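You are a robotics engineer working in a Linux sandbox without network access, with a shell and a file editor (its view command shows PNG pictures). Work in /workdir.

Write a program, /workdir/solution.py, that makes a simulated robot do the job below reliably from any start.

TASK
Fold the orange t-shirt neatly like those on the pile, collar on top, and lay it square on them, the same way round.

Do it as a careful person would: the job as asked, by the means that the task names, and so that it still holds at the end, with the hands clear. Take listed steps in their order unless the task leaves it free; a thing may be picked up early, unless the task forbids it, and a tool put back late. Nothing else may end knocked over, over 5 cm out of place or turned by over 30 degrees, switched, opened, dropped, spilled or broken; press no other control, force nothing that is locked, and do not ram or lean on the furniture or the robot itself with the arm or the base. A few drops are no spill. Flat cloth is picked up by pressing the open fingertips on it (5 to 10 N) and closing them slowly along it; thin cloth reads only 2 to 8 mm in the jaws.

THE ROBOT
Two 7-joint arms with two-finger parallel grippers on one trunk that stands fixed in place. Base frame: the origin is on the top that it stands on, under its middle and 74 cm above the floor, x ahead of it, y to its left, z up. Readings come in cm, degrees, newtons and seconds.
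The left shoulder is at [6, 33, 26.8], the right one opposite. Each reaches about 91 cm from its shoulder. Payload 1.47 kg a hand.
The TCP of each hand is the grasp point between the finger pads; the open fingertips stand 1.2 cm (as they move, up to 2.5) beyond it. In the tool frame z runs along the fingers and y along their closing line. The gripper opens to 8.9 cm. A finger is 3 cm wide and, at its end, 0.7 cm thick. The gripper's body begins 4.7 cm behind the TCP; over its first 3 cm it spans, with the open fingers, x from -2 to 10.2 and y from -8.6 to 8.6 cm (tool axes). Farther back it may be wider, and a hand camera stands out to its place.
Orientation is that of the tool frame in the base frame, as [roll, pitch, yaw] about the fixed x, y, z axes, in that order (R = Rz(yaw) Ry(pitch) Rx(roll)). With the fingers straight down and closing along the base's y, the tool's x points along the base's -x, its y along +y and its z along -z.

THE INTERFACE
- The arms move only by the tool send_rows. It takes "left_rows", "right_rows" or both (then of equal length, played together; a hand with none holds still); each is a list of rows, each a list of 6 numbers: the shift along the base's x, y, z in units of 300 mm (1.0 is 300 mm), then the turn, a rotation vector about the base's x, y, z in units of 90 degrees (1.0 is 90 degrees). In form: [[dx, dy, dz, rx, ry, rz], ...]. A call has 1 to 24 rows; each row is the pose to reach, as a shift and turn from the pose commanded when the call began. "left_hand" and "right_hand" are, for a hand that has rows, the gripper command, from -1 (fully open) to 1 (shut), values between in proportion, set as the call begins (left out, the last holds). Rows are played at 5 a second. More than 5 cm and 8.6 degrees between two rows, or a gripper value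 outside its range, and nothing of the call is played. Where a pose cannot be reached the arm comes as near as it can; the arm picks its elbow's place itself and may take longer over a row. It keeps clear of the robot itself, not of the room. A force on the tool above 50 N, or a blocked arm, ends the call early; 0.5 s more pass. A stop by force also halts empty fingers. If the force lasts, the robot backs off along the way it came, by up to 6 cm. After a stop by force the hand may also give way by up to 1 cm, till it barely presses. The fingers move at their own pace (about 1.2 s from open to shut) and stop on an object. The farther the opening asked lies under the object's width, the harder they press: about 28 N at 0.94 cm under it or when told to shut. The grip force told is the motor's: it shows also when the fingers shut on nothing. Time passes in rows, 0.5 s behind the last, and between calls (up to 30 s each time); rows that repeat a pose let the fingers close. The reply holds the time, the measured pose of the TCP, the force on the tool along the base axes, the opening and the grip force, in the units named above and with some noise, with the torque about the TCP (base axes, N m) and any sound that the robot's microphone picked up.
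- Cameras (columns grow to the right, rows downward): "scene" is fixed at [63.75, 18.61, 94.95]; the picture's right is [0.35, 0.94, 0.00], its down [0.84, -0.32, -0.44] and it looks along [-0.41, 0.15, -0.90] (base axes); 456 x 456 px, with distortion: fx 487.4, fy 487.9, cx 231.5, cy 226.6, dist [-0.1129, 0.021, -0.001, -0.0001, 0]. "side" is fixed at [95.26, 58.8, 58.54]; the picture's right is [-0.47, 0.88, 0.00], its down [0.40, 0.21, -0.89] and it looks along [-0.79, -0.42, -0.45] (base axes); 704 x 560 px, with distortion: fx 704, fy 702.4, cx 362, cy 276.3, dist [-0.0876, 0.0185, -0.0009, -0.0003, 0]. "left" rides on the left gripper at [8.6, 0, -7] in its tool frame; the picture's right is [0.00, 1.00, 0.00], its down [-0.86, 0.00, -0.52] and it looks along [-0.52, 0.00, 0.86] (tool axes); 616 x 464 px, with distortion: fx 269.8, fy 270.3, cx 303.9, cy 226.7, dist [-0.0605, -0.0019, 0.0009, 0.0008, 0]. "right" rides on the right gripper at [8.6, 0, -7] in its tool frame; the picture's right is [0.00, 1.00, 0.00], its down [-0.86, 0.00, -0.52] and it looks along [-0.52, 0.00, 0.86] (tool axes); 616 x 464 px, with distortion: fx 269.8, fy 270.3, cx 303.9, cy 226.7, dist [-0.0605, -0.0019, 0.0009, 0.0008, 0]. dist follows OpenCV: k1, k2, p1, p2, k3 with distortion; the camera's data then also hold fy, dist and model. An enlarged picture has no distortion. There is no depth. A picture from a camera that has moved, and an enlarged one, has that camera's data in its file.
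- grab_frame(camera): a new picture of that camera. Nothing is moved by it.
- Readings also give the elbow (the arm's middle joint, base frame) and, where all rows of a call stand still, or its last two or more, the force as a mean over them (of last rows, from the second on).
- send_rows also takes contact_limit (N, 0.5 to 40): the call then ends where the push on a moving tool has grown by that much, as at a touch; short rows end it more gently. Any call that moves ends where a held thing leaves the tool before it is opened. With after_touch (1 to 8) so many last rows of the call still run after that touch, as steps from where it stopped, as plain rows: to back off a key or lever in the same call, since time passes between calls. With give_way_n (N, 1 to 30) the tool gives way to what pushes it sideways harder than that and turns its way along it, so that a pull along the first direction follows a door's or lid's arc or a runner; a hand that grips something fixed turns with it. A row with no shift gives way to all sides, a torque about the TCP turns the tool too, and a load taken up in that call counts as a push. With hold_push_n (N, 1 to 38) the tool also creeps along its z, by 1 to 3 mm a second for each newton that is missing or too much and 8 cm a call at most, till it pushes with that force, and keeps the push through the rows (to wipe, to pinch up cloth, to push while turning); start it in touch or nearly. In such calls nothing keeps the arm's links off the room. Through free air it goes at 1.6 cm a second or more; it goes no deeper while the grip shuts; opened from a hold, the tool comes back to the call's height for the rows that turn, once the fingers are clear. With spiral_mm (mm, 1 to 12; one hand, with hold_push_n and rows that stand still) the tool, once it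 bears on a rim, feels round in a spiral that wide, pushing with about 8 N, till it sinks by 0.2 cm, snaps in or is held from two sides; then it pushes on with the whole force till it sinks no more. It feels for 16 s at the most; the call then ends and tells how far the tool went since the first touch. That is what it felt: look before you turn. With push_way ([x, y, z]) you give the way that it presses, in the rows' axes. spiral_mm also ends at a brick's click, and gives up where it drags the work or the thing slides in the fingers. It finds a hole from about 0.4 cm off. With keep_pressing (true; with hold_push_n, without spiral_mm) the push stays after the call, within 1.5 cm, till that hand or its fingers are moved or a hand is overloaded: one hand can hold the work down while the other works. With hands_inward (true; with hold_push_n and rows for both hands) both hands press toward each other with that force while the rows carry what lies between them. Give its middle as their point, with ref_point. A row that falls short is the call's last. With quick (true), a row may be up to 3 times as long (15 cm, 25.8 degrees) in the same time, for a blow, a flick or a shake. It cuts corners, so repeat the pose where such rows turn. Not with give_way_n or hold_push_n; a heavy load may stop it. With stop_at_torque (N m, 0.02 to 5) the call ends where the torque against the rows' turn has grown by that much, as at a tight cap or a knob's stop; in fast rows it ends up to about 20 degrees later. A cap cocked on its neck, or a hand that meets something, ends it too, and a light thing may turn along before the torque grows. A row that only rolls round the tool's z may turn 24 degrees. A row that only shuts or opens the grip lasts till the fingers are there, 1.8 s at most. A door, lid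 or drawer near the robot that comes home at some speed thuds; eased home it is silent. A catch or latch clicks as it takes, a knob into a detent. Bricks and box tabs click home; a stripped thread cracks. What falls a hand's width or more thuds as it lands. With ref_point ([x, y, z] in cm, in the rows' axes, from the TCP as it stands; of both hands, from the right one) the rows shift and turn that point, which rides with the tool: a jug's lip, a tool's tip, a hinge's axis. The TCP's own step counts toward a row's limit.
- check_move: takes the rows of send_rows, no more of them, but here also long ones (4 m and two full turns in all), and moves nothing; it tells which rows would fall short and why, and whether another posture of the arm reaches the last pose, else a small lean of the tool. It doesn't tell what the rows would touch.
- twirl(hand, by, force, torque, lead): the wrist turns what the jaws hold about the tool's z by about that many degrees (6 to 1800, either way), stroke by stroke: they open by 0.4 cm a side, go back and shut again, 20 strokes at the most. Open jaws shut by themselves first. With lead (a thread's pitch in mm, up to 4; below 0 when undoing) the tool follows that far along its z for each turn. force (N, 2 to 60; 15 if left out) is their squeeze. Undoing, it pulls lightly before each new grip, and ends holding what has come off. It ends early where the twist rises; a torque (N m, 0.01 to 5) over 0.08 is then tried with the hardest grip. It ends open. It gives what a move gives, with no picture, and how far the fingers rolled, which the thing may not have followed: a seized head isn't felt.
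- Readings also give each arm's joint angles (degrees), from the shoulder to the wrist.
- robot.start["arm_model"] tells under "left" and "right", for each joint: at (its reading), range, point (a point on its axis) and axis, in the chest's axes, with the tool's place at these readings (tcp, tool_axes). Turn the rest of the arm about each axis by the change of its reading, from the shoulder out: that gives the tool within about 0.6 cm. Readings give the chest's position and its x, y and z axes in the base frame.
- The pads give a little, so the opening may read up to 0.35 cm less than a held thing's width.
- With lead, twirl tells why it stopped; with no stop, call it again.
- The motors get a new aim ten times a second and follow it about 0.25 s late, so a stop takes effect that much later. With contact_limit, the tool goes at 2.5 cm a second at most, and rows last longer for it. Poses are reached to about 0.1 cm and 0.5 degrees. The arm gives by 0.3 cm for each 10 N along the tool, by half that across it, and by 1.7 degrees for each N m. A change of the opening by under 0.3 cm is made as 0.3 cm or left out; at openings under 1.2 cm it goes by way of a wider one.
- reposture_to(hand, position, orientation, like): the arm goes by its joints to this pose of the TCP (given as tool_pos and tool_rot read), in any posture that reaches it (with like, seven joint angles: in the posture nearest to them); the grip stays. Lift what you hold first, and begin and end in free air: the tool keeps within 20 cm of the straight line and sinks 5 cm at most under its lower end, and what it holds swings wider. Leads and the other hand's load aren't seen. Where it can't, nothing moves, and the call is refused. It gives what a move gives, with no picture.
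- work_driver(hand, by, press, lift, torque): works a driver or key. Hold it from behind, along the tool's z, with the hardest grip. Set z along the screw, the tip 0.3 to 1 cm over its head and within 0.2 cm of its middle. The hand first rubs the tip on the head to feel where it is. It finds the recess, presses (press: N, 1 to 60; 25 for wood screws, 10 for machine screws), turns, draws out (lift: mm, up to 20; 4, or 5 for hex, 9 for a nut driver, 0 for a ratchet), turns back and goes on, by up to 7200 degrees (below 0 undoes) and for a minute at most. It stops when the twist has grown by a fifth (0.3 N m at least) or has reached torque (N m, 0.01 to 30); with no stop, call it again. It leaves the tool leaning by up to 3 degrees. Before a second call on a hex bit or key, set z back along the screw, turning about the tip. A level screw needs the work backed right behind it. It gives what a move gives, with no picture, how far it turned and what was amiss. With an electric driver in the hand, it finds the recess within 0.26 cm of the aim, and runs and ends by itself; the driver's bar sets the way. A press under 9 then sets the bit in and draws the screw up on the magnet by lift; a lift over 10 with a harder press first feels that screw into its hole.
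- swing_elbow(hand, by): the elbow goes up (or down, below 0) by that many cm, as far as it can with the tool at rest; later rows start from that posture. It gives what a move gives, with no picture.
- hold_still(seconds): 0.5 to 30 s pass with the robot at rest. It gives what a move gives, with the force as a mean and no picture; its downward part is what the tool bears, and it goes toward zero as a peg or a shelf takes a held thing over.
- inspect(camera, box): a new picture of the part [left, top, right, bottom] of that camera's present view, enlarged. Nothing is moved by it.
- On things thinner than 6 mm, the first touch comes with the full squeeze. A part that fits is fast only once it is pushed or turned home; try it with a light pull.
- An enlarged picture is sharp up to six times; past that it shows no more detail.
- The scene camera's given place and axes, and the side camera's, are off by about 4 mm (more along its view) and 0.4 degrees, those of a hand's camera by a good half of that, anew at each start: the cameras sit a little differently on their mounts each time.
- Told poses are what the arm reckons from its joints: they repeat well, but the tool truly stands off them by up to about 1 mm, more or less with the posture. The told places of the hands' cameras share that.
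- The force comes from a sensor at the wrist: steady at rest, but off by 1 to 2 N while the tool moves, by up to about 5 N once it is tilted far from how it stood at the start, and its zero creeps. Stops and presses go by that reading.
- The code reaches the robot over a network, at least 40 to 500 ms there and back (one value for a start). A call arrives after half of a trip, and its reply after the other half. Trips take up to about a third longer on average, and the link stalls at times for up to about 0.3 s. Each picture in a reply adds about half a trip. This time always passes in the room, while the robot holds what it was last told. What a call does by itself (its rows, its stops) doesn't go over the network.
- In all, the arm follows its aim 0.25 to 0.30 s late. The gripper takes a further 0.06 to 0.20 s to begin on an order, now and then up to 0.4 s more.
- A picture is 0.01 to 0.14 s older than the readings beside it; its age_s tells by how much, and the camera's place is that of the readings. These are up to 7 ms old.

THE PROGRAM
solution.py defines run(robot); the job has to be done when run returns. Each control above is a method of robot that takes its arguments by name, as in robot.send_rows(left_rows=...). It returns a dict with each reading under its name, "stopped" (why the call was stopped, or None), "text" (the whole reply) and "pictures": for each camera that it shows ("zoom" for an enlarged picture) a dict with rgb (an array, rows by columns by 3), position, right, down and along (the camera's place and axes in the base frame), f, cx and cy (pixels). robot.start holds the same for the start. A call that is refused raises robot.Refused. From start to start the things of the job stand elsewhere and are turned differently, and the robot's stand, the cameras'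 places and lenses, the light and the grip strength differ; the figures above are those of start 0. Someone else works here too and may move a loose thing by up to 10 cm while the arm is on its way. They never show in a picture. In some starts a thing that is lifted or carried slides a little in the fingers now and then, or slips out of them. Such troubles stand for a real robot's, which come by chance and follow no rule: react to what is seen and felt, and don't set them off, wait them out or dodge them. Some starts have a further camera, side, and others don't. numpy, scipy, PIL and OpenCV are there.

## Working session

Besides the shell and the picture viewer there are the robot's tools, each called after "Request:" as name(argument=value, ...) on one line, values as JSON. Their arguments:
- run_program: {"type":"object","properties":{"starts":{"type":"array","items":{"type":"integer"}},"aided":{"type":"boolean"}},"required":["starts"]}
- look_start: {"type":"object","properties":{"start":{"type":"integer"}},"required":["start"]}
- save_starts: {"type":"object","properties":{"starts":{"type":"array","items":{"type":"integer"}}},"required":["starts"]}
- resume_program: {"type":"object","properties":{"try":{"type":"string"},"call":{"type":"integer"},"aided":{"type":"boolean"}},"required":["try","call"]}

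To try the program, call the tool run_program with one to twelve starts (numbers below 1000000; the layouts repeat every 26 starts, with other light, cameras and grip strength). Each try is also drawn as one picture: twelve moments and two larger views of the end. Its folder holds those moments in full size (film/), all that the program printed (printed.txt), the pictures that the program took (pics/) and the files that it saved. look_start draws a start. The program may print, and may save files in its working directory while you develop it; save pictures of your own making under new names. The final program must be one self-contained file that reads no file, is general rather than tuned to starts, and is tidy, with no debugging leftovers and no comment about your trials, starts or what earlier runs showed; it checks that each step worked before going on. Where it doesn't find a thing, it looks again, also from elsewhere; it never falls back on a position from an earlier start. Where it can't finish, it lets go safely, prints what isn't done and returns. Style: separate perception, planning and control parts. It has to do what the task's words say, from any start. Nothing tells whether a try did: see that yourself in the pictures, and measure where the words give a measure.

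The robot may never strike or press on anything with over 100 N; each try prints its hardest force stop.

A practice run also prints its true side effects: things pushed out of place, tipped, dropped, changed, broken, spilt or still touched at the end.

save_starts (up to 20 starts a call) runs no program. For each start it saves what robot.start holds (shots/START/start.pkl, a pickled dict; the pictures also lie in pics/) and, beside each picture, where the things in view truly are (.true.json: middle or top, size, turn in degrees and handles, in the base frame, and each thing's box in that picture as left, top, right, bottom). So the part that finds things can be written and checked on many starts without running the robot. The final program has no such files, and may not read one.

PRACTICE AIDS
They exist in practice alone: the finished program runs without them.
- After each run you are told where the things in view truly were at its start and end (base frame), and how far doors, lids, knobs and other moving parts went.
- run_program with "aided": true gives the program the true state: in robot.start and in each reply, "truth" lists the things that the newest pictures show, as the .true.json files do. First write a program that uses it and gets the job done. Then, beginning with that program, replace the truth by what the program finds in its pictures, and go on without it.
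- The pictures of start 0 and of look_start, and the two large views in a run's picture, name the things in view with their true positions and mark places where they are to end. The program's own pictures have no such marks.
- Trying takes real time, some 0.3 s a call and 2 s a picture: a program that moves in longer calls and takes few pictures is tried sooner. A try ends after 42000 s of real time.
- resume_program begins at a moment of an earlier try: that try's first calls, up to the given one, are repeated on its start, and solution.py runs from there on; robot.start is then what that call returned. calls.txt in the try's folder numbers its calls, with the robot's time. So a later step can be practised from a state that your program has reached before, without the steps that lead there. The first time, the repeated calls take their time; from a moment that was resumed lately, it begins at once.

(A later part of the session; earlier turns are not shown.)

```bash
cd /workdir && cat src/a_head.py src/b_perception.py
```

```text
"""Fold the crumpled t-shirt and lay it square on the pile.

The shirt is spread by its two sleeve tips, hung from one of its side fold lines and laid down with a
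reversal, which tucks both sides under. The strip is then lifted at its cross fold and laid on the pile.

All places are in bench axes, in cm: u toward the bench's front edge, v along the bench, z up.
Azimuths are in degrees from u toward v.
"""
from contextlib import suppress
from dataclasses import dataclass, replace

import cv2
import numpy as np
from scipy.spatial.transform import Rotation

BENCH_AXES = Rotation.from_euler("z", -45, degrees=True).as_matrix()
HANDS = ("left", "right")


class Trouble(Exception):
    """A step did not work."""


class Slip(Trouble):
    """A hand lost the cloth."""


def vec(*values):
    return np.array(values, float)


def unit(vector):
    return np.asarray(vector, float) / (np.linalg.norm(vector) + 1e-9)


def heading(degrees):
    return vec(np.cos(np.radians(degrees)), np.sin(np.radians(degrees)))


def azimuth(vector):
    return float(np.degrees(np.arctan2(vector[1], vector[0])))


def left_of(direction):
    return vec(-direction[1], direction[0])


def wrap(degrees):
    return (degrees + 180) % 360 - 180


def at(point, z):
    return vec(point[0], point[1], z)


# ---------------------------------------------------------------------------------------------- perception

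MAP_CORNER, MAP_SIZE, MAP_CELL = vec(-36, -20), vec(84, 135), 0.25
PILE_HEIGHT, PILE_EDGE_HEIGHT = 3.9, 3.0


@dataclass(frozen=True)
class Pile:
    """The pile's top shirt. Its yaw is the azimuth from the collar to the folded end."""
    centre: np.ndarray
    yaw: float
    width: float
    length: float

    def point(self, along, across):
        return self.centre + heading(self.yaw) * along + heading(self.yaw + 90) * across

    def local(self, points):
        offsets = np.asarray(points)[..., :2] - self.centre
        return offsets @ heading(self.yaw), offsets @ heading(self.yaw + 90)

    def clearance(self, point):
        """How far the point lies outside the pile."""
        along, across = self.local(point)
        return max(abs(along) - self.length / 2, abs(across) - self.width / 2)

    def surface(self, point):
        """Height of whatever cloth would lie on at this point."""
        return PILE_HEIGHT * float(np.clip(1.5 - self.clearance(point), 0, 1))

    def under_fingers(self, point, yaw, opening):
        """The highest such surface under the fingertips of an open hand."""
        return max(self.surface(point + x * heading(yaw) + y * heading(yaw + 90))
                   for x in (-1.2, 1.2) for y in (-opening / 2, opening / 2))


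@dataclass(frozen=True)
class Heap:
    """The crumpled shirt, with the tip of a loose sleeve and the azimuth in which that tip lies farthest out."""
    middle: np.ndarray
    tip: np.ndarray
    side: float


@dataclass(frozen=True)
class Grip:
    """A place to pinch, and the azimuth of the ridge that the fingers are to raise there."""
    point: np.ndarray
    ridge: float


@dataclass(frozen=True)
class Line:
    point: np.ndarray
    direction: np.ndarray
    scatter: float

    @staticmethod
    def through(points):
        """Robust fit, directed from the first point to the last."""
        fit = cv2.fitLine(points.astype(np.float32), cv2.DIST_HUBER, 0.3, 0.01, 0.01).ravel().astype(float)
        direction = fit[:2] * (1 if fit[:2] @ (points[-1] - points[0]) >= 0 else -1)
        return Line(fit[2:], direction, float(np.std((points - fit[2:]) @ left_of(direction))))

    def nearest(self, point):
        return self.point + self.direction * ((point - self.point) @ self.direction)


def project(picture, points):
    """Pixel positions of points; those out of view fall outside the picture."""
    rays = points @ BENCH_AXES.T - np.asarray(picture["position"])
    depth = np.maximum(rays @ np.asarray(picture["along"]), 1e-3)
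    x, y = rays @ np.asarray(picture["right"]) / depth, rays @ np.asarray(picture["down"]) / depth
    radius2 = x * x + y * y
    k1, k2, p1, p2, k3 = picture["dist"]
    gain = 1 + radius2 * (k1 + radius2 * (k2 + radius2 * k3))
    column = picture["f"] * (x * gain + 2 * p1 * x * y + p2 * (radius2 + 2 * x * x)) + picture["cx"]
    row = picture["fy"] * (y * gain + 2 * p2 * x * y + p1 * (radius2 + 2 * y * y)) + picture["cy"]
    return [np.where(radius2 < 3, value, -99).astype(np.float32) for value in (column, row)]


class TopView:
    """A picture mapped onto a level plane, its cells sorted by colour."""

    def __init__(self, picture, z):
        axes = [np.arange(0, size, MAP_CELL) + corner for size, corner in zip(MAP_SIZE, MAP_CORNER)]
        self.u, self.v = np.meshgrid(*axes, indexing="ij")
        column, row = project(picture, np.stack([self.u, self.v, np.full_like(self.u, z)], -1))
        rows, columns = picture["rgb"].shape[:2]
        self.seen = (column > 1) & (column < columns - 2) & (row > 1) & (row < rows - 2)
        smooth = cv2.GaussianBlur(picture["rgb"].astype(np.float32), (0, 0), 0.8)
        red, green, blue = cv2.split(cv2.remap(smooth, column, row, cv2.INTER_LINEAR) + 1)
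        self.warmth, self.light = np.log(red / blue), green
        bright = np.percentile(smooth[..., 1], 90)
        self.orange = self.seen & (self.warmth > 0.75) & (red > 1.25 * green) & (red > 0.15 * bright)
        self.blue = self.seen & (self.warmth < -0.1) & (blue > 0.15 * bright)
        self.bare = self.seen & ~self.orange & ~self.blue & (green > 0.35 * bright)

    def shirt(self):
        return Outline.of(self.orange, self.bare | self.blue, "orange shirt")

    def pile(self):
        return Outline.of(self.blue, self.bare, "pile")


@dataclass(frozen=True)
class Outline:
    """A counter-clockwise contour with a point every MAP_CELL; `real` marks where nothing hides the edge."""
    points: np.ndarray
    real: np.ndarray

    @staticmethod
    def of(mask, background, name):
        square = np.ones((3, 3), np.uint8)
        mask = cv2.dilate(cv2.erode(mask.astype(np.uint8), square), square, iterations=2)
        contours = cv2.findContours(mask, cv2.RETR_EXTERNAL, cv2.CHAIN_APPROX_NONE)[0]
        largest = max(contours, key=cv2.contourArea, default=None)
        if largest is None or cv2.contourArea(largest) * MAP_CELL ** 2 < 60:
            raise Trouble(f"the {name} is not in view")
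        cells = largest[:, 0, ::-1].astype(np.float32)
        if cv2.contourArea(cells, oriented=True) < 0:
            cells = cells[::-1]
        cells = np.mean([np.roll(cells, shift, 0) for shift in (-1, 0, 1)], 0)
        arc = np.r_[0, np.cumsum(np.linalg.norm(np.diff(cells, axis=0), axis=1))]
        cells = np.stack([np.interp(np.arange(0, arc[-1]), arc, cells[:, k]) for k in (0, 1)], 1)
        beside_background = cv2.dilate(background.astype(np.uint8), np.ones((7, 7), np.uint8))
        return Outline(cells * MAP_CELL + MAP_CORNER, beside_background[tuple(np.round(cells).astype(int).T)] > 0)

    def area(self):
        return cv2.contourArea(self.points.astype(np.float32))

    def extreme(self, direction, among=True):
        """Index of the point that lies farthest that way."""
        if not (self.real & among).any():
            raise Trouble("a corner of the shirt is hidden")
        return int(np.argmax(np.where(self.real & among, self.points @ direction, -np.inf)))

    def edge(self, index, start, stop):
        """Line through the stretch from `start` to `stop` cm past the index (before it, if negative)."""
        steps = np.linspace(start, stop, int(abs(stop - start) / MAP_CELL)) / MAP_CELL
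        indices = (index + np.round(steps).astype(int)) % len(self.points)
        if self.real[indices].mean() < 0.7:
            raise Trouble("an edge of the shirt is hidden")
        return Line.through(self.points[indices[self.real[indices]]])

    def box_yaw(self, near):
        """Azimuth of that side of the tightest box which runs nearest to `near`."""
        angle = cv2.minAreaRect(self.points.astype(np.float32))[2]
        return near + (angle - near + 45) % 90 - 45


def find_pile(picture):
    """The pile, from a picture that shows all of it."""
    outline = TopView(picture, PILE_EDGE_HEIGHT).pile()
    (u, v), sizes, angle = cv2.minAreaRect(outline.points.astype(np.float32))
    pile = Pile(vec(u, v), angle + (0 if sizes[0] > sizes[1] else 90), min(sizes), max(sizes))
    if outline.real.mean() < 0.85 or outline.area() < 0.85 * pile.width * pile.length or pile.width < 20:
        raise Trouble("the pile is not wholly in view")
    along, across = pile.local(outline.points)
    corners = np.abs(across) > pile.width / 2 - 3
    collar_ahead = along[corners].max() < -along[corners].min()
    return fit_pile(outline, replace(pile, yaw=wrap(pile.yaw + 180 * collar_ahead)), resize=True)


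def track_pile(picture, pile):
    """The pile's present place, from a picture in which it may be partly hidden."""
    outline = TopView(picture, PILE_EDGE_HEIGHT).pile()
    guess = replace(pile, yaw=outline.box_yaw(pile.yaw))
    along, across = guess.local(outline.points)
    return fit_pile(outline, replace(guess, centre=guess.point(along.max() - pile.length / 2,
                                                               across.min() + pile.width / 2)))


def fit_pile(outline, pile, resize=False):
    """Refine the pile by its two long sides and its folded end."""
    points = outline.points[outline.real]
    for band in (2.5, 1.5, 1.0):
        along, across = pile.local(points)
        sides = [(np.abs(across - sign * pile.width / 2) < band) & (np.abs(along) < pile.length / 2 - 4)
                 for sign in (-1, 1)]
        end = (np.abs(along - pile.length / 2) < band) & (np.abs(across) < pile.width / 2 - 2)
        sides = {sign: side for sign, side in zip((-1, 1), sides) if side.sum() * MAP_CELL > 10}
        if end.sum() * MAP_CELL < 8 or len(sides) < 1 + resize:
            raise Trouble("too little of the pile's edges shows")
        slopes = [np.polyfit(along[side], across[side], 1)[0] for side in sides.values()]
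        slopes += [-np.polyfit(across[end], along[end], 1)[0]]
        weights = [side.sum() ** 2 for side in sides.values()] + [2 * end.sum() ** 2]
        pile = replace(pile, yaw=pile.yaw + np.degrees(np.average(slopes, weights=weights)))
        along, across = pile.local(points)
        if resize:
            pile = replace(pile, width=np.median(across[sides[1]]) - np.median(across[sides[-1]]),
                           length=np.median(along[end]) - along.min())
        sideways = np.mean([np.median(across[side]) - sign * pile.width / 2 for sign, side in sides.items()])
        pile = replace(pile, centre=pile.point(np.median(along[end]) - pile.length / 2, sideways))
    return pile


def find_heap(picture):
    """The heap. Its loose sleeve is the lobe that stands out from its longest chord."""
    outline = TopView(picture, 1.5).shirt()
    if outline.real.mean() < 0.8:
        raise Trouble("the heap is not wholly in view")
    points = outline.points
    distances = np.linalg.norm(points[:, None] - points[None], axis=2)
    first, second = points[list(np.unravel_index(distances.argmax(), distances.shape))]
    heights = (points - first) @ left_of(unit(second - first))
    side = wrap(azimuth(second - first) + (90 if heights.max() > -heights.min() else -90) - 15)
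    return Heap(points.mean(0), points[outline.extreme(heading(side))], side)


def find_loose_sleeve(picture, side):
    """A grip on the top edge of the sleeve whose tip lies farthest out on that side."""
    outline = TopView(picture, 1.5).shirt()
    corner = outline.extreme(heading(side))
    top = outline.edge(corner, -1.5, -9)
    point = top.nearest(outline.points[corner]) + 3.4 * top.direction - 0.2 * left_of(top.direction)
    return Grip(point, azimuth(-top.direction) + 5)


def find_trailing_sleeve(picture):
    """A grip on the top edge of the sleeve that stays on the bench while the other one is held up."""
    outline = TopView(picture, 0.5).shirt()
    corner = outline.extreme(heading(-135))
    cuff, top = outline.edge(corner, 1.5, 11), outline.edge(corner, -1.5, -8)
    angle = wrap(azimuth(top.direction) - azimuth(cuff.direction))
    if not 55 < angle < 130 or max(cuff.scatter, top.scatter) > 0.7:
        raise Trouble("no cuff lies at the shirt's near end")
    point = top.nearest(outline.points[corner]) + 5.3 * top.direction - 0.9 * left_of(top.direction)
    return Grip(point, azimuth(top.direction) - 8)


def find_hem(picture, inset):
    """A grip on the hem, `inset` from its corner nearest the bench's front edge."""
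    outline = TopView(picture, 0.5).shirt()
    corner = outline.extreme(heading(-30))
    hem = outline.edge(corner, 2, 18)
    if abs(wrap(azimuth(hem.direction) - 105)) > 35 or hem.scatter > 0.8:
        raise Trouble("the hem does not lie straight")
    point = hem.nearest(outline.points[corner]) + inset * hem.direction + 2.3 * left_of(hem.direction)
    return Grip(point, azimuth(hem.direction) - 90)


def find_shoulder(picture, outset, cuff):
    """A grip on the shoulder seam, `outset` from the collar, which is sought a sleeve's length behind the cuff."""
    outline = TopView(picture, 0.5).shirt()
    corner = outline.extreme(heading(-115), among=np.abs(cuff[0] - outline.points[:, 0] - 28) < 3.5)
    seam = min((outline.edge(corner, start, start + 10) for start in (3, 6)), key=lambda line: line.scatter)
    if abs(azimuth(seam.direction)) > 35 or seam.scatter > 0.6:
        raise Trouble("the shoulder does not lie straight")
    point = seam.nearest(outline.points[corner]) + outset * seam.direction + 2.1 * left_of(seam.direction)
    return Grip(point, azimuth(seam.direction) + 77)


@dataclass(frozen=True)
class CrossFold:
    """Where the strip, the shirt with both sides tucked under, is to be folded across."""
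    middle: np.ndarray
    yaw: float
    width: float


def find_cross_fold(picture, distance):
    """The cross fold at that distance from the collar; its yaw is the azimuth from the collar to the hem."""
    outline = TopView(picture, 1.0).shirt()
    points, yaw = outline.points[outline.real], outline.box_yaw(90)
    for _ in range(2):
        along, across = points @ heading(yaw), points @ heading(yaw + 90)
        body = np.abs(along - along.min() - 28) < 18
        halves = across < across.mean(), across > across.mean()
        if min((body & half).sum() for half in halves) * MAP_CELL < 20:
            raise Trouble("the strip is not wholly in view")
        axis = yaw
        yaw += np.degrees(np.mean([np.polyfit(along[body & half], across[body & half], 1)[0] for half in halves]))
    station = np.mean([along[half].min() for half in halves]) + distance
    sides = [across[half & (np.abs(along - station) < 3)] for half in halves]
    if min(map(len, sides)) < 5:
        raise Trouble("an edge of the strip is hidden")
    front, back = map(np.median, sides)
    return CrossFold(heading(axis) * station + heading(axis + 90) * (front + back) / 2, yaw, back - front)


def find_overhangs(picture, pile):
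    """How far the folded shirt reaches past the pile's collar end, folded end, near side and far side."""
    outline = TopView(picture, PILE_HEIGHT + 1.7).shirt()
    if outline.real.mean() < 0.85:
        raise Trouble("the folded shirt is not wholly in view")
    along, across = pile.local(outline.points)
    return vec(-along.min(), along.max(), -across.min(), across.max()) - np.repeat([pile.length, pile.width], 2) / 2
```

```bash
cd /workdir && cat src/c_planning.py src/d_control.py
```

```text
# ------------------------------------------------------------------------------------------------ planning
#
# A hand's pose is [u, v, z, yaw, lean toward u, lean toward v]. The place is that of the TCP and the yaw the
# azimuth of the tool's x, both with the fingers down. The lean then tips the fingers that way by so many degrees,
# about the pinched cloth.

DOWN = vec(0, 0, -1)
CAMERA_OFFSET = vec(8.6, 0, -7)
HAND_LENGTH, WRIST_OFFSET, WRIST_REACH = 24.7, 7.6, 62.0
FINGER_WIDTH, PINCH_DEPTH = 3.0, 1.0
TIGHTEST_ARC = 25.0
CROSS_FOLD_ZONE = vec(9, 47.0)


def fingertip_reach(opening):
    """How far the fingertips stand beyond the TCP."""
    return 2.54 - 5.5 * (1 - np.sqrt(1 - ((opening - 1.7) / 11) ** 2))


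def tilt(lean):
    return Rotation.from_rotvec([lean[1], -lean[0], 0], degrees=True).as_matrix()


def orientation(yaw, lean):
    x = at(heading(yaw), 0)
    return tilt(lean) @ np.stack([x, np.cross(DOWN, x), DOWN], 1)


@dataclass(frozen=True)
class Arm:
    """What one arm can reach, and the poses that suit it."""
    shoulder: np.ndarray

    def bearing(self, point):
        return azimuth(point[:2] - self.shoulder[:2])

    def pose(self, point, z, yaw, lean=(0, 0)):
        """A pose whose yaw is counted within half a turn of the arm's bearing, as its last joint needs."""
        bearing = self.bearing(point)
        return np.r_[point[:2], z, bearing + wrap(yaw - bearing), lean]

    def pose_of(self, position, axes):
        """The pose that gives the tool this position and these axes."""
        lean = unit(axes[:2, 2]) * np.degrees(np.arccos(np.clip(-axes[2, 2], -1, 1)))
        upright = tilt(-lean) @ axes[:, 0]
        place = position + PINCH_DEPTH * (axes[:, 2] - DOWN)
        return self.pose(place, place[2], azimuth(upright), lean)

    def grip_yaw(self, grip):
        """Of the two yaws that raise this ridge, the one with the camera away from the arm."""
        bearing = self.bearing(grip.point)
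        return bearing + (grip.ridge - bearing + 90) % 180 - 90

    def view(self, point, z, yaw, lean=17):
        """The pose that holds the camera at height z over the point, looking nearly straight down."""
        axes = orientation(yaw, lean * heading(yaw))
        return self.pose_of(at(point, z) - axes @ CAMERA_OFFSET, axes)

    def touching(self, point, z, yaw, opening, lean=0):
        """The pose in which the open fingertips, leaning toward the camera's side, stand at height z."""
        axes = orientation(yaw, lean * heading(yaw))
        tips = at(point, z + FINGER_WIDTH / 2 * abs(axes[2, 0]))
        return self.pose_of(tips - fingertip_reach(opening) * axes[:, 2], axes)

    def needed_lean(self, pose):
        """The least further lean away from the shoulder that brings the pose within reach."""
        outward = heading(self.bearing(pose))

        def reaches(degrees):
            fingers = orientation(pose[3], pose[4:] + degrees * outward)[:, 2]
            flange = pose[:3] + PINCH_DEPTH * DOWN - (HAND_LENGTH + PINCH_DEPTH) * fingers - self.shoulder
            axial = flange @ fingers
            return np.hypot(axial, np.linalg.norm(flange - axial * fingers) - WRIST_OFFSET) <= WRIST_REACH

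        low, high = 0.0, 0.0 if reaches(0) else 75.0
        while high - low > 0.3:
            middle = (low + high) / 2
            low, high = (low, middle) if reaches(middle) else (middle, high)
        return high * outward

    def tipped(self, pose, lean):
        """The pose with a further lean, turned about the pinched cloth."""
        axes = tilt(lean) @ self.frame(pose)[1]
        return self.pose_of(pose[:3] - PINCH_DEPTH * (axes[:, 2] - DOWN), axes)

    def frame(self, pose):
        """The tool's position and axes for a pose."""
        axes = orientation(pose[3], pose[4:] + self.needed_lean(pose))
        return pose[:3] - PINCH_DEPTH * (axes[:, 2] - DOWN), axes


def shifted(pose, u=0.0, v=0.0, z=0.0):
    return pose + vec(u, v, z, 0, 0, 0)


def pushed(pile, distance, turn):
    """The pile after a push of that distance across it, along an arc that turns it by `turn`."""
    chord = distance * np.sinc(turn / 360) * heading(pile.yaw + 90 + turn / 2)
    return replace(pile, centre=pile.centre + chord, yaw=pile.yaw + turn)


def well_placed(pile, right_arm, slack=0.0):
    """Whether the pile is clear of the cross fold, yet the right hand gets along it without leaning far."""
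    ends = (-pile.length / 2, pile.length + PILE_HEIGHT + 1, 50), (pile.length / 2 - 2, PILE_HEIGHT + 4.5, 34)
    reached = all(np.linalg.norm(right_arm.needed_lean(right_arm.pose(pile.point(along, -pile.width / 4), z, 90)))
                  <= limit + 3 * slack for along, z, limit in ends)
    return reached and pile.local(CROSS_FOLD_ZONE)[1] < slack - pile.width / 2


def plan_fetch(pile, right_arm):
    """The smallest push, as distance and turn, after which the pile is well placed."""
    pushes = [(distance, turn) for distance in range(-25, 17) for turn in range(-15, 31, 3)
              if abs(np.radians(turn)) * TIGHTEST_ARC <= abs(distance)]
    for distance, turn in sorted(pushes, key=lambda push: abs(push[0]) + 0.08 * abs(push[1])):
        if well_placed(pushed(pile, distance, turn), right_arm):
            return distance, turn
    raise Trouble("the pile lies out of reach")


def plan_return(pile, home):
    """The push that takes the pile back toward where it was."""
    turn = wrap(home.yaw - pile.yaw)
    distance = (home.centre - pile.centre) @ heading(pile.yaw + 90 + turn / 2)
    limit = np.degrees(abs(distance) / TIGHTEST_ARC)
    return distance, float(np.clip(turn, -limit, limit))


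# ------------------------------------------------------------------------------------------------- control

OPEN = 8.9
GIVE = 0.03
MOST_ROWS, ROW_TURN = 24, 22.0


class Hands:
    """Moves both hands through poses in bench axes and keeps the newest readings."""

    def __init__(self, robot):
        self.robot = robot
        self.readings = dict(robot.start)
        chest = np.asarray(robot.start["chest position"])
        self.arms = {hand: Arm(BENCH_AXES.T @ (chest + robot.start["arm_model"][hand]["point"][1])) for hand in HANDS}
        self.aim = {hand: self.measured(hand) for hand in HANDS}

    def measured(self, hand):
        axes = Rotation.from_euler("xyz", self.readings[hand + "_tool_rot"], degrees=True).as_matrix()
        return self.arms[hand].pose_of(BENCH_AXES.T @ self.readings[hand + "_tool_pos"], BENCH_AXES.T @ axes)

    def force(self, hand):
        return BENCH_AXES.T @ self.readings[hand + "_contact_force"]

    def opening(self, hand):
        return self.readings[hand + "_grip_width"]

    def look(self, camera):
        reply = self.robot.grab_frame(camera=camera)
        self.readings.update(reply)
        return reply["pictures"][camera]

    def move(self, *legs, openings=None, **options):
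        """Play legs in turn. A leg is (poses by hand, cm a row), or a number of rows at rest."""
        openings = openings or {}
        hands = [hand for hand in HANDS
                 if hand in openings or any(hand in leg[0] for leg in legs if not isinstance(leg, int))]
        holding = [hand for hand in HANDS if self.holds(hand) and hand not in openings]
        grips = {hand + "_hand": float(1 - 2 * width / OPEN) for hand, width in openings.items()}
        rows = self._rows(hands, legs)
        while rows:
            steps = self._steps(hands, rows)
            count = len(steps[hands[0] + "_rows"])
            stop = self._send(hands, **steps, **grips, **(options or {"quick": True}))
            misses = [max(np.linalg.norm((self.measured(hand) - row[hand])[:3]) for hand in hands) for row in rows[:count]]
            if stop or misses[-1] > 2.5:
                self.aim.update({hand: self.measured(hand) for hand in hands})
                if "left the tool" not in stop:
                    raise Trouble(f"a move ended early ({stop or 'out of reach'})")
                count = int(np.argmin(misses)) + 1
            else:
                self.aim.update(rows[count - 1])
            if not all(map(self.holds, holding)):
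                raise Slip("the shirt slipped from the fingers")
            rows = rows[count:]

    def _steps(self, hands, rows):
        """As many of the rows as one call takes, in that call's terms."""
        starts = {hand: self.arms[hand].frame(self.aim[hand]) for hand in hands}
        steps = {hand: [self._step(starts[hand], self.arms[hand].frame(row[hand])) for row in rows[:MOST_ROWS]]
                 for hand in hands}
        turns = np.max([np.linalg.norm(np.array(steps[hand])[:, 3:], axis=1) for hand in hands], 0)
        count = int(np.argmax(np.r_[turns, 2] > 1.7))
        return {hand + "_rows": [step.tolist() for step in steps[hand][:count]] for hand in hands}

    def _rows(self, hands, legs):
        rows = [{hand: self.aim[hand] for hand in hands}]
        for leg in legs:
            last = rows[-1]
            if isinstance(leg, int):
                rows += [last] * leg
                continue
            change = {hand: leg[0].get(hand, last[hand]) - last[hand] for hand in hands}
            count = max(max(np.linalg.norm(d[:3]) / leg[1], np.linalg.norm(d[3:]) / ROW_TURN) for d in change.values())
            count = max(1, int(np.ceil(count - 0.05)))
            for k in range(1, count + 1):
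                rows += self._halved(rows[-1], {hand: last[hand] + change[hand] * k / count for hand in hands})
        return rows[1:]

    def _halved(self, before, after):
        """The row `after`, preceded by more where leaning for reach would turn a hand too fast."""
        turns = [self._step(self.arms[hand].frame(before[hand]), self.arms[hand].frame(after[hand]))[3:]
                 for hand in after]
        apart = max(np.linalg.norm(after[hand] - before[hand]) for hand in after)
        if max(map(np.linalg.norm, turns)) * 90 < 25 or apart < 0.1:
            return [after]
        middle = {hand: (before[hand] + after[hand]) / 2 for hand in after}
        return self._halved(before, middle) + self._halved(middle, after)

    @staticmethod
    def _step(start, end):
        turn = Rotation.from_matrix(end[1] @ start[1].T).as_rotvec(degrees=True)
        return np.r_[BENCH_AXES @ (end[0] - start[0]) / 30, BENCH_AXES @ turn / 90]

    def _send(self, hands, **arguments):
        """One call; tells why it stopped, if it did."""
        try:
            reply = self.robot.send_rows(**arguments)
        except self.robot.Refused as refusal:
            return f"refused: {refusal}"
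        self.readings.update(reply)
        return reply["stopped"] or ""

    def raised(self, hands, by):
        return {hand: shifted(self.aim[hand], z=by) for hand in hands}

    def press(self, poses, opening, newtons, approach=()):
        """Set the open fingertips down on cloth; in these poses they just touch it."""
        def above(gap):
            return {hand: shifted(pose, z=gap) for hand, pose in poses.items()}

        unloaded = {hand: self.force(hand)[2] for hand in poses}
        self.move(*approach, (above(7), 12), (above(1.5), 6), (above(-GIVE * newtons), 2),
                  openings=dict.fromkeys(poses, opening))
        before = dict.fromkeys(poses, -np.inf)
        for _ in range(10):
            pushes = {hand: self.force(hand)[2] - unloaded[hand] for hand in poses}
            missing = {hand: newtons - push for hand, push in pushes.items() if not -4 < newtons - push < 2.5}
            if not missing:
                return
            yielding = {hand: lack > 0 and (pushes[hand] < 1 or pushes[hand] < before[hand] + 1) for hand, lack in missing.items()}
            self.move(({hand: shifted(self.aim[hand], z=-0.45 if yielding[hand] else -1.2 * GIVE * lack)
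                        for hand, lack in missing.items()}, 2))
            before = pushes
        raise Trouble("the fingertips found nothing firm to press on")

    def pinch(self, hand, pose, opening, approach=()):
        """Raise a ridge of single cloth, easing upward as the closing fingers grow longer."""
        self.press({hand: pose}, opening, 6.5, approach)
        rises = [0.3 * (fingertip_reach(max(1.7, opening - 1.5 * k)) - fingertip_reach(opening))
                 for k in range(1, int(opening / 1.5) + 3)]
        self.move(*[(self.raised([hand], rise), 2) for rise in rises], (self.raised([hand], 3), 3), openings={hand: 0})

    def pinch_layers(self, poses, approach=()):
        """Raise a tall ridge of all the layers, under a steady push."""
        self.press(poses, K["opening"], K["newtons"], approach)
        self.move(3, openings=dict.fromkeys(poses, 0), hold_push_n=K["newtons"], push_way=DOWN.tolist())
        self.aim.update({hand: shifted(self.measured(hand), z=-GIVE * K["newtons"]) for hand in poses})
        self.move((self.raised(poses, 3), 3), openings=dict.fromkeys(poses, 0))

    def holds(self, hand):
        return 0.15 < self.opening(hand) < 1.5

    def release(self, hands, *then, opening=5.0):
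        """Open the hands and draw them back along their fingers."""
        back = {hand: shifted(self.aim[hand], *-8 * self.arms[hand].frame(self.aim[hand])[1][:, 2]) for hand in hands}
        self.move(3, (back, 8), *then, openings=dict.fromkeys(hands, opening))
```

```bash
cd /workdir && cat src/e_job.py src/z_dev.py
```

```text
# ------------------------------------------------------------------------------------------------- the job

K = dict(hem=10.6, shoulder=7.8, reversal=28.9, inside=4.2, fold=0.2, opening=8.9, newtons=8.0, prelean=42, taut=0.4, over=0.0, pitch=22)
PARKED = vec(41, 0)
TOLERANCE = 2.5


class Job:
    def __init__(self, robot):
        self.hands = Hands(robot)
        self.left, self.right = (self.hands.arms[hand] for hand in HANDS)
        self.pile = self.home = None
        self.undone = ["the shirt is not folded on the pile"]

    def do(self):
        heap = self.fetch_pile()
        sleeve_yaw = self.take_sleeves(heap)
        hem_yaw = self.spread_hem(sleeve_yaw)
        self.spread_shoulder(hem_yaw, sleeve_yaw)
        self.tuck_sides()
        self.lay_on_pile(self.take_strip())
        self.check_result()
        self.return_pile()

    def let_go(self):
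        """Lower what is held over the bench, open both hands and lift them clear."""
        hands = self.hands
        holding = {hand: hands.aim[hand] for hand in HANDS if hands.holds(hand)}
        with suppress(Trouble):
            if holding:
                back = min(0, 20 - max(pose[0] for pose in holding.values()))
                hands.move(({hand: shifted(pose, back, 0, min(0, 14 - pose[2])) for hand, pose in holding.items()}, 4))
        with suppress(Trouble):
            hands.release(HANDS)
            hands.move(({hand: shifted(pose, z=max(0, 28 - pose[2])) for hand, pose in hands.aim.items()}, 8))

    # Looking and gripping

    def find(self, hand, finder, views):
        """Apply a finder to the hand's picture, looking again from the other views while it fails."""
        for view in views:
            with suppress(Trouble):
                return finder(self.hands.look(hand))
            self.hands.move(({hand: view}, 10))
        return finder(self.hands.look(hand))

    def find_nearby(self, hand, finder):
        """The same, with other views a little beside and above the present one."""
        aim = self.hands.aim[hand]
        return self.find(hand, finder, [shifted(aim, 3, -3, 4), shifted(aim, 2, 3, -3)])

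    def survey(self, finder, v):
        """Apply a finder to a view from high above the bench, then to views from around that place along it."""
        self.hands.move(({"left": self.left.view(vec(11, 60), 58, 8), "right": self.right.pose(PARKED, 36, 100)}, 12))
        return self.find("left", finder, [self.left.view(vec(u, v + offset), 55, 8)
                                          for u, offset in ((20, 0), (21, 8), (19, -5))])

    def pinch(self, hand, grip, opening, thickness=0.2):
        """Pinch the shirt; tells whether the hand holds it."""
        arm = self.hands.arms[hand]
        yaw = arm.grip_yaw(grip)
        height = self.pile.under_fingers(grip.point, yaw, opening) + thickness
        self.hands.pinch(hand, arm.touching(grip.point, height, yaw, opening), opening)
        return self.hands.holds(hand)

    def take(self, hand, finder):
        """Find a grip and pinch it; tells the hand's yaw that would point the raised ridge along the bench."""
        view = self.hands.aim[hand]
        for opening in (5, 6, 7):
            grip = self.find_nearby(hand, finder)
            if self.pinch(hand, grip, opening):
                return 90 + wrap(self.hands.aim[hand][3] - grip.ridge)
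            self.hands.release([hand], ({hand: view}, 10))
        raise Trouble("the cloth could not be pinched")

    # The pile

    def push_pile(self, distance, turn):
        """Push one of the pile's long sides with the left hand's open fingers."""
        side, pile = -np.sign(distance), self.pile
        along = float(np.clip(300 * np.radians(turn) / distance, -9.5, 9.5))

        def beside(moved, gap, z):
            point = moved.point(along, side * (moved.width / 2 + FINGER_WIDTH / 2 + gap))
            return {"left": self.left.touching(point, z, moved.yaw + 90, OPEN, 16 if side < 0 else 0)}

        arc = [pushed(pile, distance * share, turn * share) for share in (0, 0.25, 0.5, 0.75, 1)]
        self.hands.move((beside(pile, 2.5, 14), 12), (beside(pile, 2.5, 0.7), 6),
                        *[(beside(moved, 0, 0.7), 2.2) for moved in arc],
                        (beside(arc[-1], 2.5, 0.7), 3), (beside(arc[-1], 2.5, 14), 8), openings={"left": OPEN})
        self.pile = arc[-1]

    def fetch_pile(self):
        """Slide the pile to where both hands reach it, with the heap's sleeve out of its way; tells the heap."""
        self.pile = self.home = self.survey(find_pile, 70)
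        heap = self.survey(find_heap, 30)
        for _ in range(3):
            if well_placed(self.pile, self.right, slack=1.7):
                return heap
            push = plan_fetch(self.pile, self.right)
            if pushed(self.pile, *push).clearance(heap.tip) < 1.5:
                heap = self.lay_sleeve_aside(heap)
            self.push_pile(*push)
            self.pile = self.survey(lambda picture: track_pile(picture, self.pile), 62)
        raise Trouble("the pile could not be brought within reach")

    def return_pile(self):
        """Slide the pile, with the shirt on it, back to where it was."""
        for _ in range(3):
            distance, turn = plan_return(self.pile, self.home)
            if abs(distance) < 2.5:
                return
            self.push_pile(distance, turn)
            collar, fold, near, far = self.overhangs()
            self.pile = replace(self.pile, centre=self.pile.point((fold - collar) / 2, (far - near) / 2))
        raise Trouble("the pile does not slide back")

    def overhangs(self):
        self.hands.move(({"left": self.left.view(self.pile.centre, 50, self.pile.yaw + 90, 14),
                          "right": self.right.pose(PARKED, 36, 100)}, 12))
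        return self.find_nearby("left", lambda picture: find_overhangs(picture, self.pile))

    def check_result(self):
        worst = np.abs(self.overhangs()).max()
        self.undone = [f"the shirt is {worst:.1f} cm off an edge of the pile"] if worst > TOLERANCE else []

    # Spreading and folding

    def take_loose_sleeve(self, heap):
        """Pinch the heap's loose sleeve with the left hand, after a second look from close by; tells the heap."""
        def finder(picture):
            return find_loose_sleeve(picture, heap.side)

        for opening in (6, 6, 7, 7):
            sighted = self.survey(finder, 30)
            self.hands.move(({"left": self.left.pose(sighted.point, 25, sighted.ridge)}, 12))
            grip = self.find_nearby("left", finder)
            if np.linalg.norm(grip.point - sighted.point) < 2.5 and self.pinch("left", grip, opening, 0.45):
                return replace(heap, middle=heap.middle + grip.point + 3.4 * heading(grip.ridge) - heap.tip)
            self.hands.release(["left"])
        raise Trouble("the sleeve could not be pinched")

    def lay_sleeve_aside(self, heap):
        """Draw the loose sleeve out toward the bench's front edge and leave it there."""
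        heap = self.take_loose_sleeve(heap)
        place = heap.middle + 23 * heading(-7)
        self.hands.move(({"left": self.left.pose(place, 6, -10)}, 3), ({"left": self.left.pose(place, 3.5, -10)}, 3))
        self.hands.release(["left"], (self.hands.raised(["left"], 18), 10))
        return Heap(heap.middle, place + 3.4 * heading(-10), -40)

    def take_sleeves(self, heap):
        """Lift one sleeve with the left hand, then take the other, which trails, with the right."""
        hands, middle = self.hands, self.take_loose_sleeve(heap).middle
        aloft = vec(min(middle[0] + 15, 26), middle[1] + 23)
        hands.move((hands.raised(["left"], 17), 7), ({"left": self.left.pose(aloft, 52, 70)}, 7),
                   ({"right": self.right.view(middle + vec(2, -4), 42, 100)}, 12))
        return self.take("right", find_trailing_sleeve)

    def spread_hem(self, sleeve_yaw):
        """Hang the shirt from its sleeves, lay it down hem first, and move the left hand to the hem."""
        hands = self.hands

        def both(back, z):
            near = vec(32, 21) - back * heading(15)
            return {"left": self.left.pose(near + 60 * heading(105), z, 105),
                    "right": self.right.pose(near, z, sleeve_yaw + 15, (min(0, 12 - back), 0))}

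        hands.move((hands.raised(["right"], 20), 7), (both(0, 60), 7), 4, (both(4, 55), 4), (both(26, 36), 5),
                   (both(29, 14), 5))
        hands.release(["left"], ({"left": self.left.view(vec(24, 38), 40, 0)}, 12), opening=6.0)
        return self.take("left", lambda picture: find_hem(picture, K["hem"]))

    def spread_shoulder(self, hem_yaw, sleeve_yaw):
        """Hang the shirt from hem and sleeve, lay it down, and move the right hand to the shoulder."""
        hands, cuff = self.hands, vec(35, 15)

        def both(u, z, span=56.2):
            return {"left": self.left.pose(vec(u, cuff[1] + span), z + 3, hem_yaw),
                    "right": self.right.pose(vec(u, cuff[1]), z, sleeve_yaw + 85, (min(0, u - 18) * 1.3, 0))}

        clear = {"left": shifted(hands.aim["left"], -3, 6, 17),
                 "right": self.right.pose(vec(8, 13), 30, sleeve_yaw + 25)}
        hands.move((clear, 7), (both(12, 58, 53), 7), (both(12, 58), 2), 4, (both(5, 40), 6), (both(9, 27), 4.5),
                   (both(cuff[0], 4), 4))
        hands.release(["right"], ({"right": self.right.view(vec(17, 22), 38, 100)}, 12))
        self.take("right", lambda picture: find_shoulder(picture, K["shoulder"], cuff))

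    def tuck_sides(self):
        """Hang the shirt from one side fold; lower it backward, then forward, so that both sides lie under."""
        hands, top = self.hands, K["reversal"]
        rise = 0.7 * self.pile.surface(vec(15, 70))

        def both(u, z, taper=0.0, span=62.3):
            lean, hem = min(0, u - 26) * 1.3, vec(u - taper, 9.5 + span)
            return {"left": self.left.pose(hem, max(z + rise, self.pile.under_fingers(hem, 90, 4.5) + 3.2), 90),
                    "right": self.right.pose(vec(u + lean / 60, 9.5), z, 90, (lean, 0))}

        hands.move((both(22, 22, span=60), 6), (both(26, 56.5), 7), 5, (both(24, top + 19.5), 4), (both(4.5, top), 4))
        hands.move((both(19.5, top - 15, 0.5), 4), (both(top + 2, 3.3, 1.0), 3.5))
        hands.release(HANDS, ({"left": self.left.view(vec(20, 54), 50, 90),
                               "right": self.right.view(vec(20, 27), 48, 90)}, 12), opening=4.5)

    def take_strip(self):
        """Pinch all layers of the strip at both ends of its cross fold; tells that fold."""
        hands = self.hands
        self.peek("left")
        fold = self.find_nearby("right", lambda picture: find_cross_fold(picture, self.pile.length + K["fold"]))
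        if abs(fold.width - self.pile.width) > 6:
            raise Trouble("the sides are not tucked under")
        yaw, reach = fold.yaw + 90, fold.width / 2 - K["inside"]

        def touching(hand, across, lean):
            point = fold.middle + across * heading(yaw)
            return hands.arms[hand].touching(point, self.pile.under_fingers(point, yaw, OPEN) + 0.45, yaw, OPEN, lean)

        poses = {"left": touching("left", reach, 0), "right": touching("right", K["prelean"] / 25 - reach, K["prelean"])}
        approach = [({"left": shifted(poses["left"], 0, 8, 22), "right": shifted(poses["right"], 0, -8, 22)}, 12)]
        for least in (0.52, 0.45, 0.3):
            hands.pinch_layers(poses, approach)
            poses, approach = {hand: pose for hand, pose in poses.items() if hands.opening(hand) < least}, ()
            if not poses:
                return fold
            hands.move(3, openings=dict.fromkeys(poses, OPEN))
        raise Trouble("the strip could not be pinched")

    def lay_on_pile(self, fold):
        """Lift the strip till it hangs double, and lower it onto the pile collar first."""
        hands, yaw = self.hands, fold.yaw
        left, right = hands.aim["left"], hands.aim["right"]
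        middle, span = (left[:2] + right[:2]) / 2, np.linalg.norm(left[:2] - right[:2]) + K["taut"]
        shift = (middle - fold.middle) @ heading(yaw + 90)

        def both(point, z, yaw):
            across = heading(yaw + 90)
            return {"left": self.left.pose(point + across * span / 2, z, yaw + 90),
                    "right": self.right.pose(point - across * span / 2, z, yaw + 90, K["prelean"] * across)}

        def over(along, height, pitch=0.0):
            poses = both(self.pile.point(along, shift), PILE_HEIGHT + height, self.pile.yaw)
            return {hand: hands.arms[hand].tipped(pose, -pitch * heading(self.pile.yaw)) for hand, pose in poses.items()}

        drop = self.pile.length + K["fold"] - OPEN / 2 + fingertip_reach(0)
        start, high, turn = -self.pile.length / 2 - 0.6, drop + 2.5, self.pile.yaw - yaw
        hands.move((both(middle - 4 * heading(yaw), 15, yaw), 4), (both(middle - 6 * heading(yaw), 30, yaw), 4),
                   (both(middle - 5 * heading(yaw), PILE_HEIGHT + high, yaw), 4), 2)
        hands.move((both(vec(17, 47), PILE_HEIGHT + high, yaw + 0.25 * turn), 4),
                   (both(self.pile.point(start + 11, -4), PILE_HEIGHT + high, yaw + 0.75 * turn), 5),
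                   (over(start, high), 3.5), 3)
        self.peek("side")
        with suppress(Trouble):
            self.pile = track_pile(hands.look("left"), self.pile)
        pitch, end = K["pitch"], self.pile.length / 2 - 2.4 + K["over"]
        hands.move((over(start, high), 3), (over(start + 1, drop - 1), 2.5), (over(start + drop - 19.5, 19, pitch / 3), 3.5),
                   (over(end - 5, 8, pitch), 3.5), (over(end, 4.5, pitch), 2.5))
        hands.release(HANDS, ({"right": shifted(hands.aim["right"], 0, -25, 22)}, 12), opening=4.0)

    def peek(self, camera):
        pass


def run(robot):
    job = Job(robot)
    try:
        job.do()
    except Trouble as trouble:
        job.let_go()
        job.undone.append(str(trouble))
    if job.home and np.linalg.norm(job.pile.centre - job.home.centre) > 5:
        job.undone.append("the pile is not back in its place")
    print("Not done: " + "; ".join(job.undone) if job.undone else "The shirt lies folded on the pile.")


# ======== development harness
import time, traceback, sys
KEYS = {}
VARIANTS = {}
_t0 = time.time(); _T = {}
def log(*a):
    with open('log.txt', 'a') as f: print(*a, file=f)
def _r(x): return np.round(np.asarray(x, float), 1).tolist()
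def _truth(rep):
    for t in rep.get('truth', []) or []:
        _T['shirt' if 'orange' in t['name'] else 'top' if t['centre'][2] > 2 else 'low'] = t
def _who():
    f = sys._getframe(); n = []
    while f:
        if isinstance(f.f_locals.get('self'), (Job, Hands)) and f.f_code.co_name[0] != '_' and f.f_code.co_name not in ('do', 'move'): n.append(f.f_code.co_name)
        f = f.f_back
    return '/'.join(n[::-1])
def take(s, what): pass
_send, _look = Hands._send, Hands.look
def _dsend(s, hands, **a):
    stop = _send(s, hands, **a)
    if 1:
        L = s.readings; what = _who(); take(s, what)
        f = lambda h: f"{h[0]} {_r(s.measured(h)[:3])} L{np.linalg.norm(s.measured(h)[4:]):.0f} F{_r(s.force(h))} w{s.opening(h)} el{(BENCH_AXES.T@L[h+'_elbow'])[0]:.0f} j7 {L[h+'_joint angles'][6]:.0f}".replace(', ', ',')
        log(f"t={L['time_s']} {what} | " + ' | '.join(f(h) for h in hands), stop[:150])
    return stop
def _dlook(s, camera):
    p = _look(s, camera); _truth(s.readings); take(s, p); t = _T.get('shirt'); o = ''
    if t: o += f" own {_r(np.array(t['own_corners'])@BENCH_AXES)} neck {_r(np.array(t['neck'])@BENCH_AXES)} top {t['top_z']} size {t.get('size')}"
    for n in ('top', 'low'):
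        if n in _T: o += f" {n} {_r((np.array(_T[n]['centre'])@BENCH_AXES)[:2])} {_T[n]['yaw']-45:.0f}"
    if camera in HANDS: log('   look', camera, o.replace(', ', ','))
    return p
Hands._send, Hands.look = _dsend, _dlook
def _peek(s, c):
    if c in HANDS or c in _cams: s.hands.look(c)
_cams = []
Job.peek = _peek
def _show(x):
    if isinstance(x, CrossFold): return f"Fold {_r(x.middle)} yaw {x.yaw:.1f} width {x.width:.1f}"
    if isinstance(x, Heap): return f"Heap {_r(x.middle)} tip {_r(x.tip)} side {x.side:.0f}"
    if isinstance(x, Pile): return f"Pile {_r(x.centre)} {x.yaw:.1f} {x.width:.1f}x{x.length:.1f}"
    if isinstance(x, Grip): return f"Grip {_r(x.point)} {x.ridge:.0f}"
    if isinstance(x, tuple): return ' '.join(map(_show, x))
    return str(_r(x)) if isinstance(x, (np.ndarray, float)) else str(x)
def _wrapf(n, f):
    def g(*a, **k):
        try: x = f(*a, **k)
        except Trouble as e: log('   >', n, 'FAILED', e); raise
        try: log('   >', n, _show(x))
        except Exception: log('   >', n, '?')
        return x
    return g
for _n in list(globals()):
    if _n.startswith(('find_', 'track_', 'plan_', 'overhangs')): globals()[_n] = _wrapf(_n, globals()[_n])
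_run = run
def run(robot):
    _cams.extend(robot.start['pictures'])
    if KEYS:
        k = min(KEYS, key=lambda s: np.linalg.norm(np.array(KEYS[s]) - robot.start['left_tool_pos'])); K.update(VARIANTS.get(k, {})); log('variant', k, K)
    try: _run(robot)
    except Exception: log(traceback.format_exc()); traceback.print_exc()
    log('real', round(time.time() - _t0))
_rows0 = Hands._rows
def _drows(s, hands, legs):
    rows = _rows0(s, hands, legs)
    for h in hands:
        y = [s.aim[h][3]] + [r[h][3] for r in rows]
        if np.ptp(y) > 150 and s.opening(h) < 1: log('   !! big turn', h, _r(y))
    return rows
Hands._rows = _drows
```

```bash
cd /workdir && cat dev/lrun.py && ls dev runs | head -100 && python3 -m pyflakes solution.py 2>&1 | head
```

```text
# local run of solution.py: lrun.py start [key=value ...]
import sys,os,pickle,time,traceback,numpy as np
sys.path.insert(0,'/workdir/dev')
from world import *
k=int(sys.argv[1]); opt={a.split('=')[0]:eval(a.split('=')[1]) for a in sys.argv[2:]}; tag=opt.pop('tag',k); src=opt.pop('src','/workdir/solution.py'); cols=opt.pop('cols',7)
s=Sim(k,**{'c':1.8,**opt}); X=pickle.load(open('/workdir/dev/heap.pk','rb'))[:,:3].astype(float); A=X[s.c.at(*TIP)]*[1,1,0]; C=X.mean(0)*[1,1,0]
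rA=np.array(s.heap['own_corners'][2])*[1,1,0]; rC=np.array(s.heap['centre'])*[1,1,0]; az=lambda d:np.degrees(np.arctan2(d[1],d[0]))
s.c.X[:,:3]=(X-A)@rz(az(rA-rC)-az(A-C)).T+rA+(rA-rC)*.15
d=f'/tmp/l{tag}'; os.makedirs(d,exist_ok=True); os.chdir(d); open('log.txt','w').close()
s.begin(); g={'__name__':'__main__'}; exec(compile(open(src).read(),src,'exec'),g); N=[0,0]
tick=s.tick
def tick2(aim,dt=.02):
    tick(aim,dt); H=s.H['left']; L=(H.p-s.pc)@s.pR
    if H.p[2]<3 and H.w>8 and abs(L[1])<18 and 13<abs(L[0])<15.5:
        d=(15.5-abs(L[0]))*-np.sign(L[0]); old=(s.pc.copy(),s.pR.copy()); s.pc=s.pc+s.pR[:,0]*d; a=np.degrees(np.arctan2(H.R[1,0],H.R[0,0])); a0=np.degrees(np.arctan2(s.pR[1,0],s.pR[0,0])); da=(a-a0+90)%180-90; s.pR=rz(a0+da)
        s.pile=dict(s.pile,centre=[*s.pc[:2],2.9],yaw=a0+da); s.__dict__.pop('fixed',None); X=s.c.X[:,:3]
        if X[:,2].min()>2: s.c.X[:,:3]=(X-old[0])@old[1]@s.pR.T+s.pc
s.tick=tick2
def tk(b,what):
    N[0]+=1
    if isinstance(what,dict): cv2.imwrite(f'{N[0]:03d}.png',what['rgb'][:,:,::-1]); return
    if what=='take_sleeves' and not N[1]:
        N[1]=1
        L=s.H['left']; p=np.array(s.heap['own_corners'][3])+UV(3,2); e=(L.p-p); e/=np.linalg.norm(e); n=np.cross(e*[1,1,0],EZ); n/=np.linalg.norm(n); U=s.c.U
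        s.c.W[:]=s.c.W0; s.c.V[:]=0; s.c.since=1e9; Lh=np.linalg.norm((L.p-p)[:2]); eh=np.cross(EZ,n); t=(U[:,0]+35.8); hgt=np.clip(t-16,0,None)/53.3*(L.p[2]-1); run=np.where(t<16,t,16+(t-16)/53.3*(Lh-16))
        s.c.X[:,:3]=p*[1,1,0]+np.outer(run,eh)+np.outer(U[:,1]-12,n)+np.outer(hgt+.5,EZ)+np.outer(.14*U[:,2],np.array([0,0,1.]))-np.outer(.14*U[:,2]*(t>16),eh)
        L.pin=np.where(np.hypot(U[:,0]-33.3,U[:,1]-12.5)<2.2)[0]; L.L0=(s.c.X[L.pin,:3]-L.p)@L.R; L.w0=L.w+1e-3; L.tent=False; s.c.W[L.pin]=0; L.L0[:,1]*=5; s.wait(2.5); b.readings.update(s.reply())
    if 'press' not in what and 'survey' not in what and 'pinch' not in what: s.snap(what)
g['take']=tk
g['find_sleeve_side']=lambda p:45; g['find_loose_sleeve']=lambda p,*a:((TAB.T@rC)[:2],g['Grip']((TAB.T@s.pt(TIP[0]-2,TIP[1]))[:2],45))
g['find_trailing_sleeve']=lambda p:g['Grip']((TAB.T@s.pt(2.5-TIP[0],TIP[1]))[:2],70)
def soft(name,f):
    o=g[name]
    def h(*a):
        try: return o(*a)
        except g['Trouble'] as e: print('  (truth for',name,e,')'); return f(*a)
    g[name]=h
soft('find_hem',lambda p,i:g['Grip']((TAB.T@s.pt(i-HW,LEN-2))[:2],15))
soft('find_shoulder',lambda p,*i:g['Grip']((TAB.T@s.pt(-15,4.5))[:2],77))
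try: g['run'](s)
except Exception: traceback.print_exc()
print(tag,'t',round(s.t),s.score()); pickle.dump(s.c.X,open('X.pk','wb')); sheet([cv2.resize(f,None,fx=.72,fy=.72,interpolation=cv2.INTER_AREA) for f in s.film],f'/workdir/out/l{tag}.png',cols)
dev:
brief.py
build.py
build6.py
cat.py
cloth.py
col.py
e1.py
e2.py
e3.py
e6.py
fin.py
gap.py
geo.py
heap.pk
hm.py
jit.py
k1.py
kin.py
lib0.py
lib1.py
lrun.py
m.py
mkheap.py
mock0.py
mont.py
need.py
o1.py
pt.py
reach.py
sol_r6.py
stage.py
strip.py
summ.py
t1.py
t2.py
t3.py
t4.py
test_clear.py
v1.py
v2.py
variants.py
world.py

runs:
003_start0
004_start1
004_start10
004_start12
004_start13
004_start17
004_start2
004_start20
004_start25
004_start3
004_start4
004_start5
004_start9
005_start0
005_start13
005_start2
005_start25
005_start3
005_start5
006_start0
006_start13
006_start16
006_start3
006_start5
006_start7
007_start0
007_start13
007_start16
007_start3
007_start5
007_start7
008_start0
009_start3
010_start0
010_start13
010_start17
010_start3
010_start5
010_start9
011_start0
011_start13
011_start16
011_start17
011_start3
011_start5
011_start7
011_start9
012_start3
013_start3
014_start9
015_start1
015_start2
015_start20
015_start24
015_start4
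python3.13: No module named pyflakes
```

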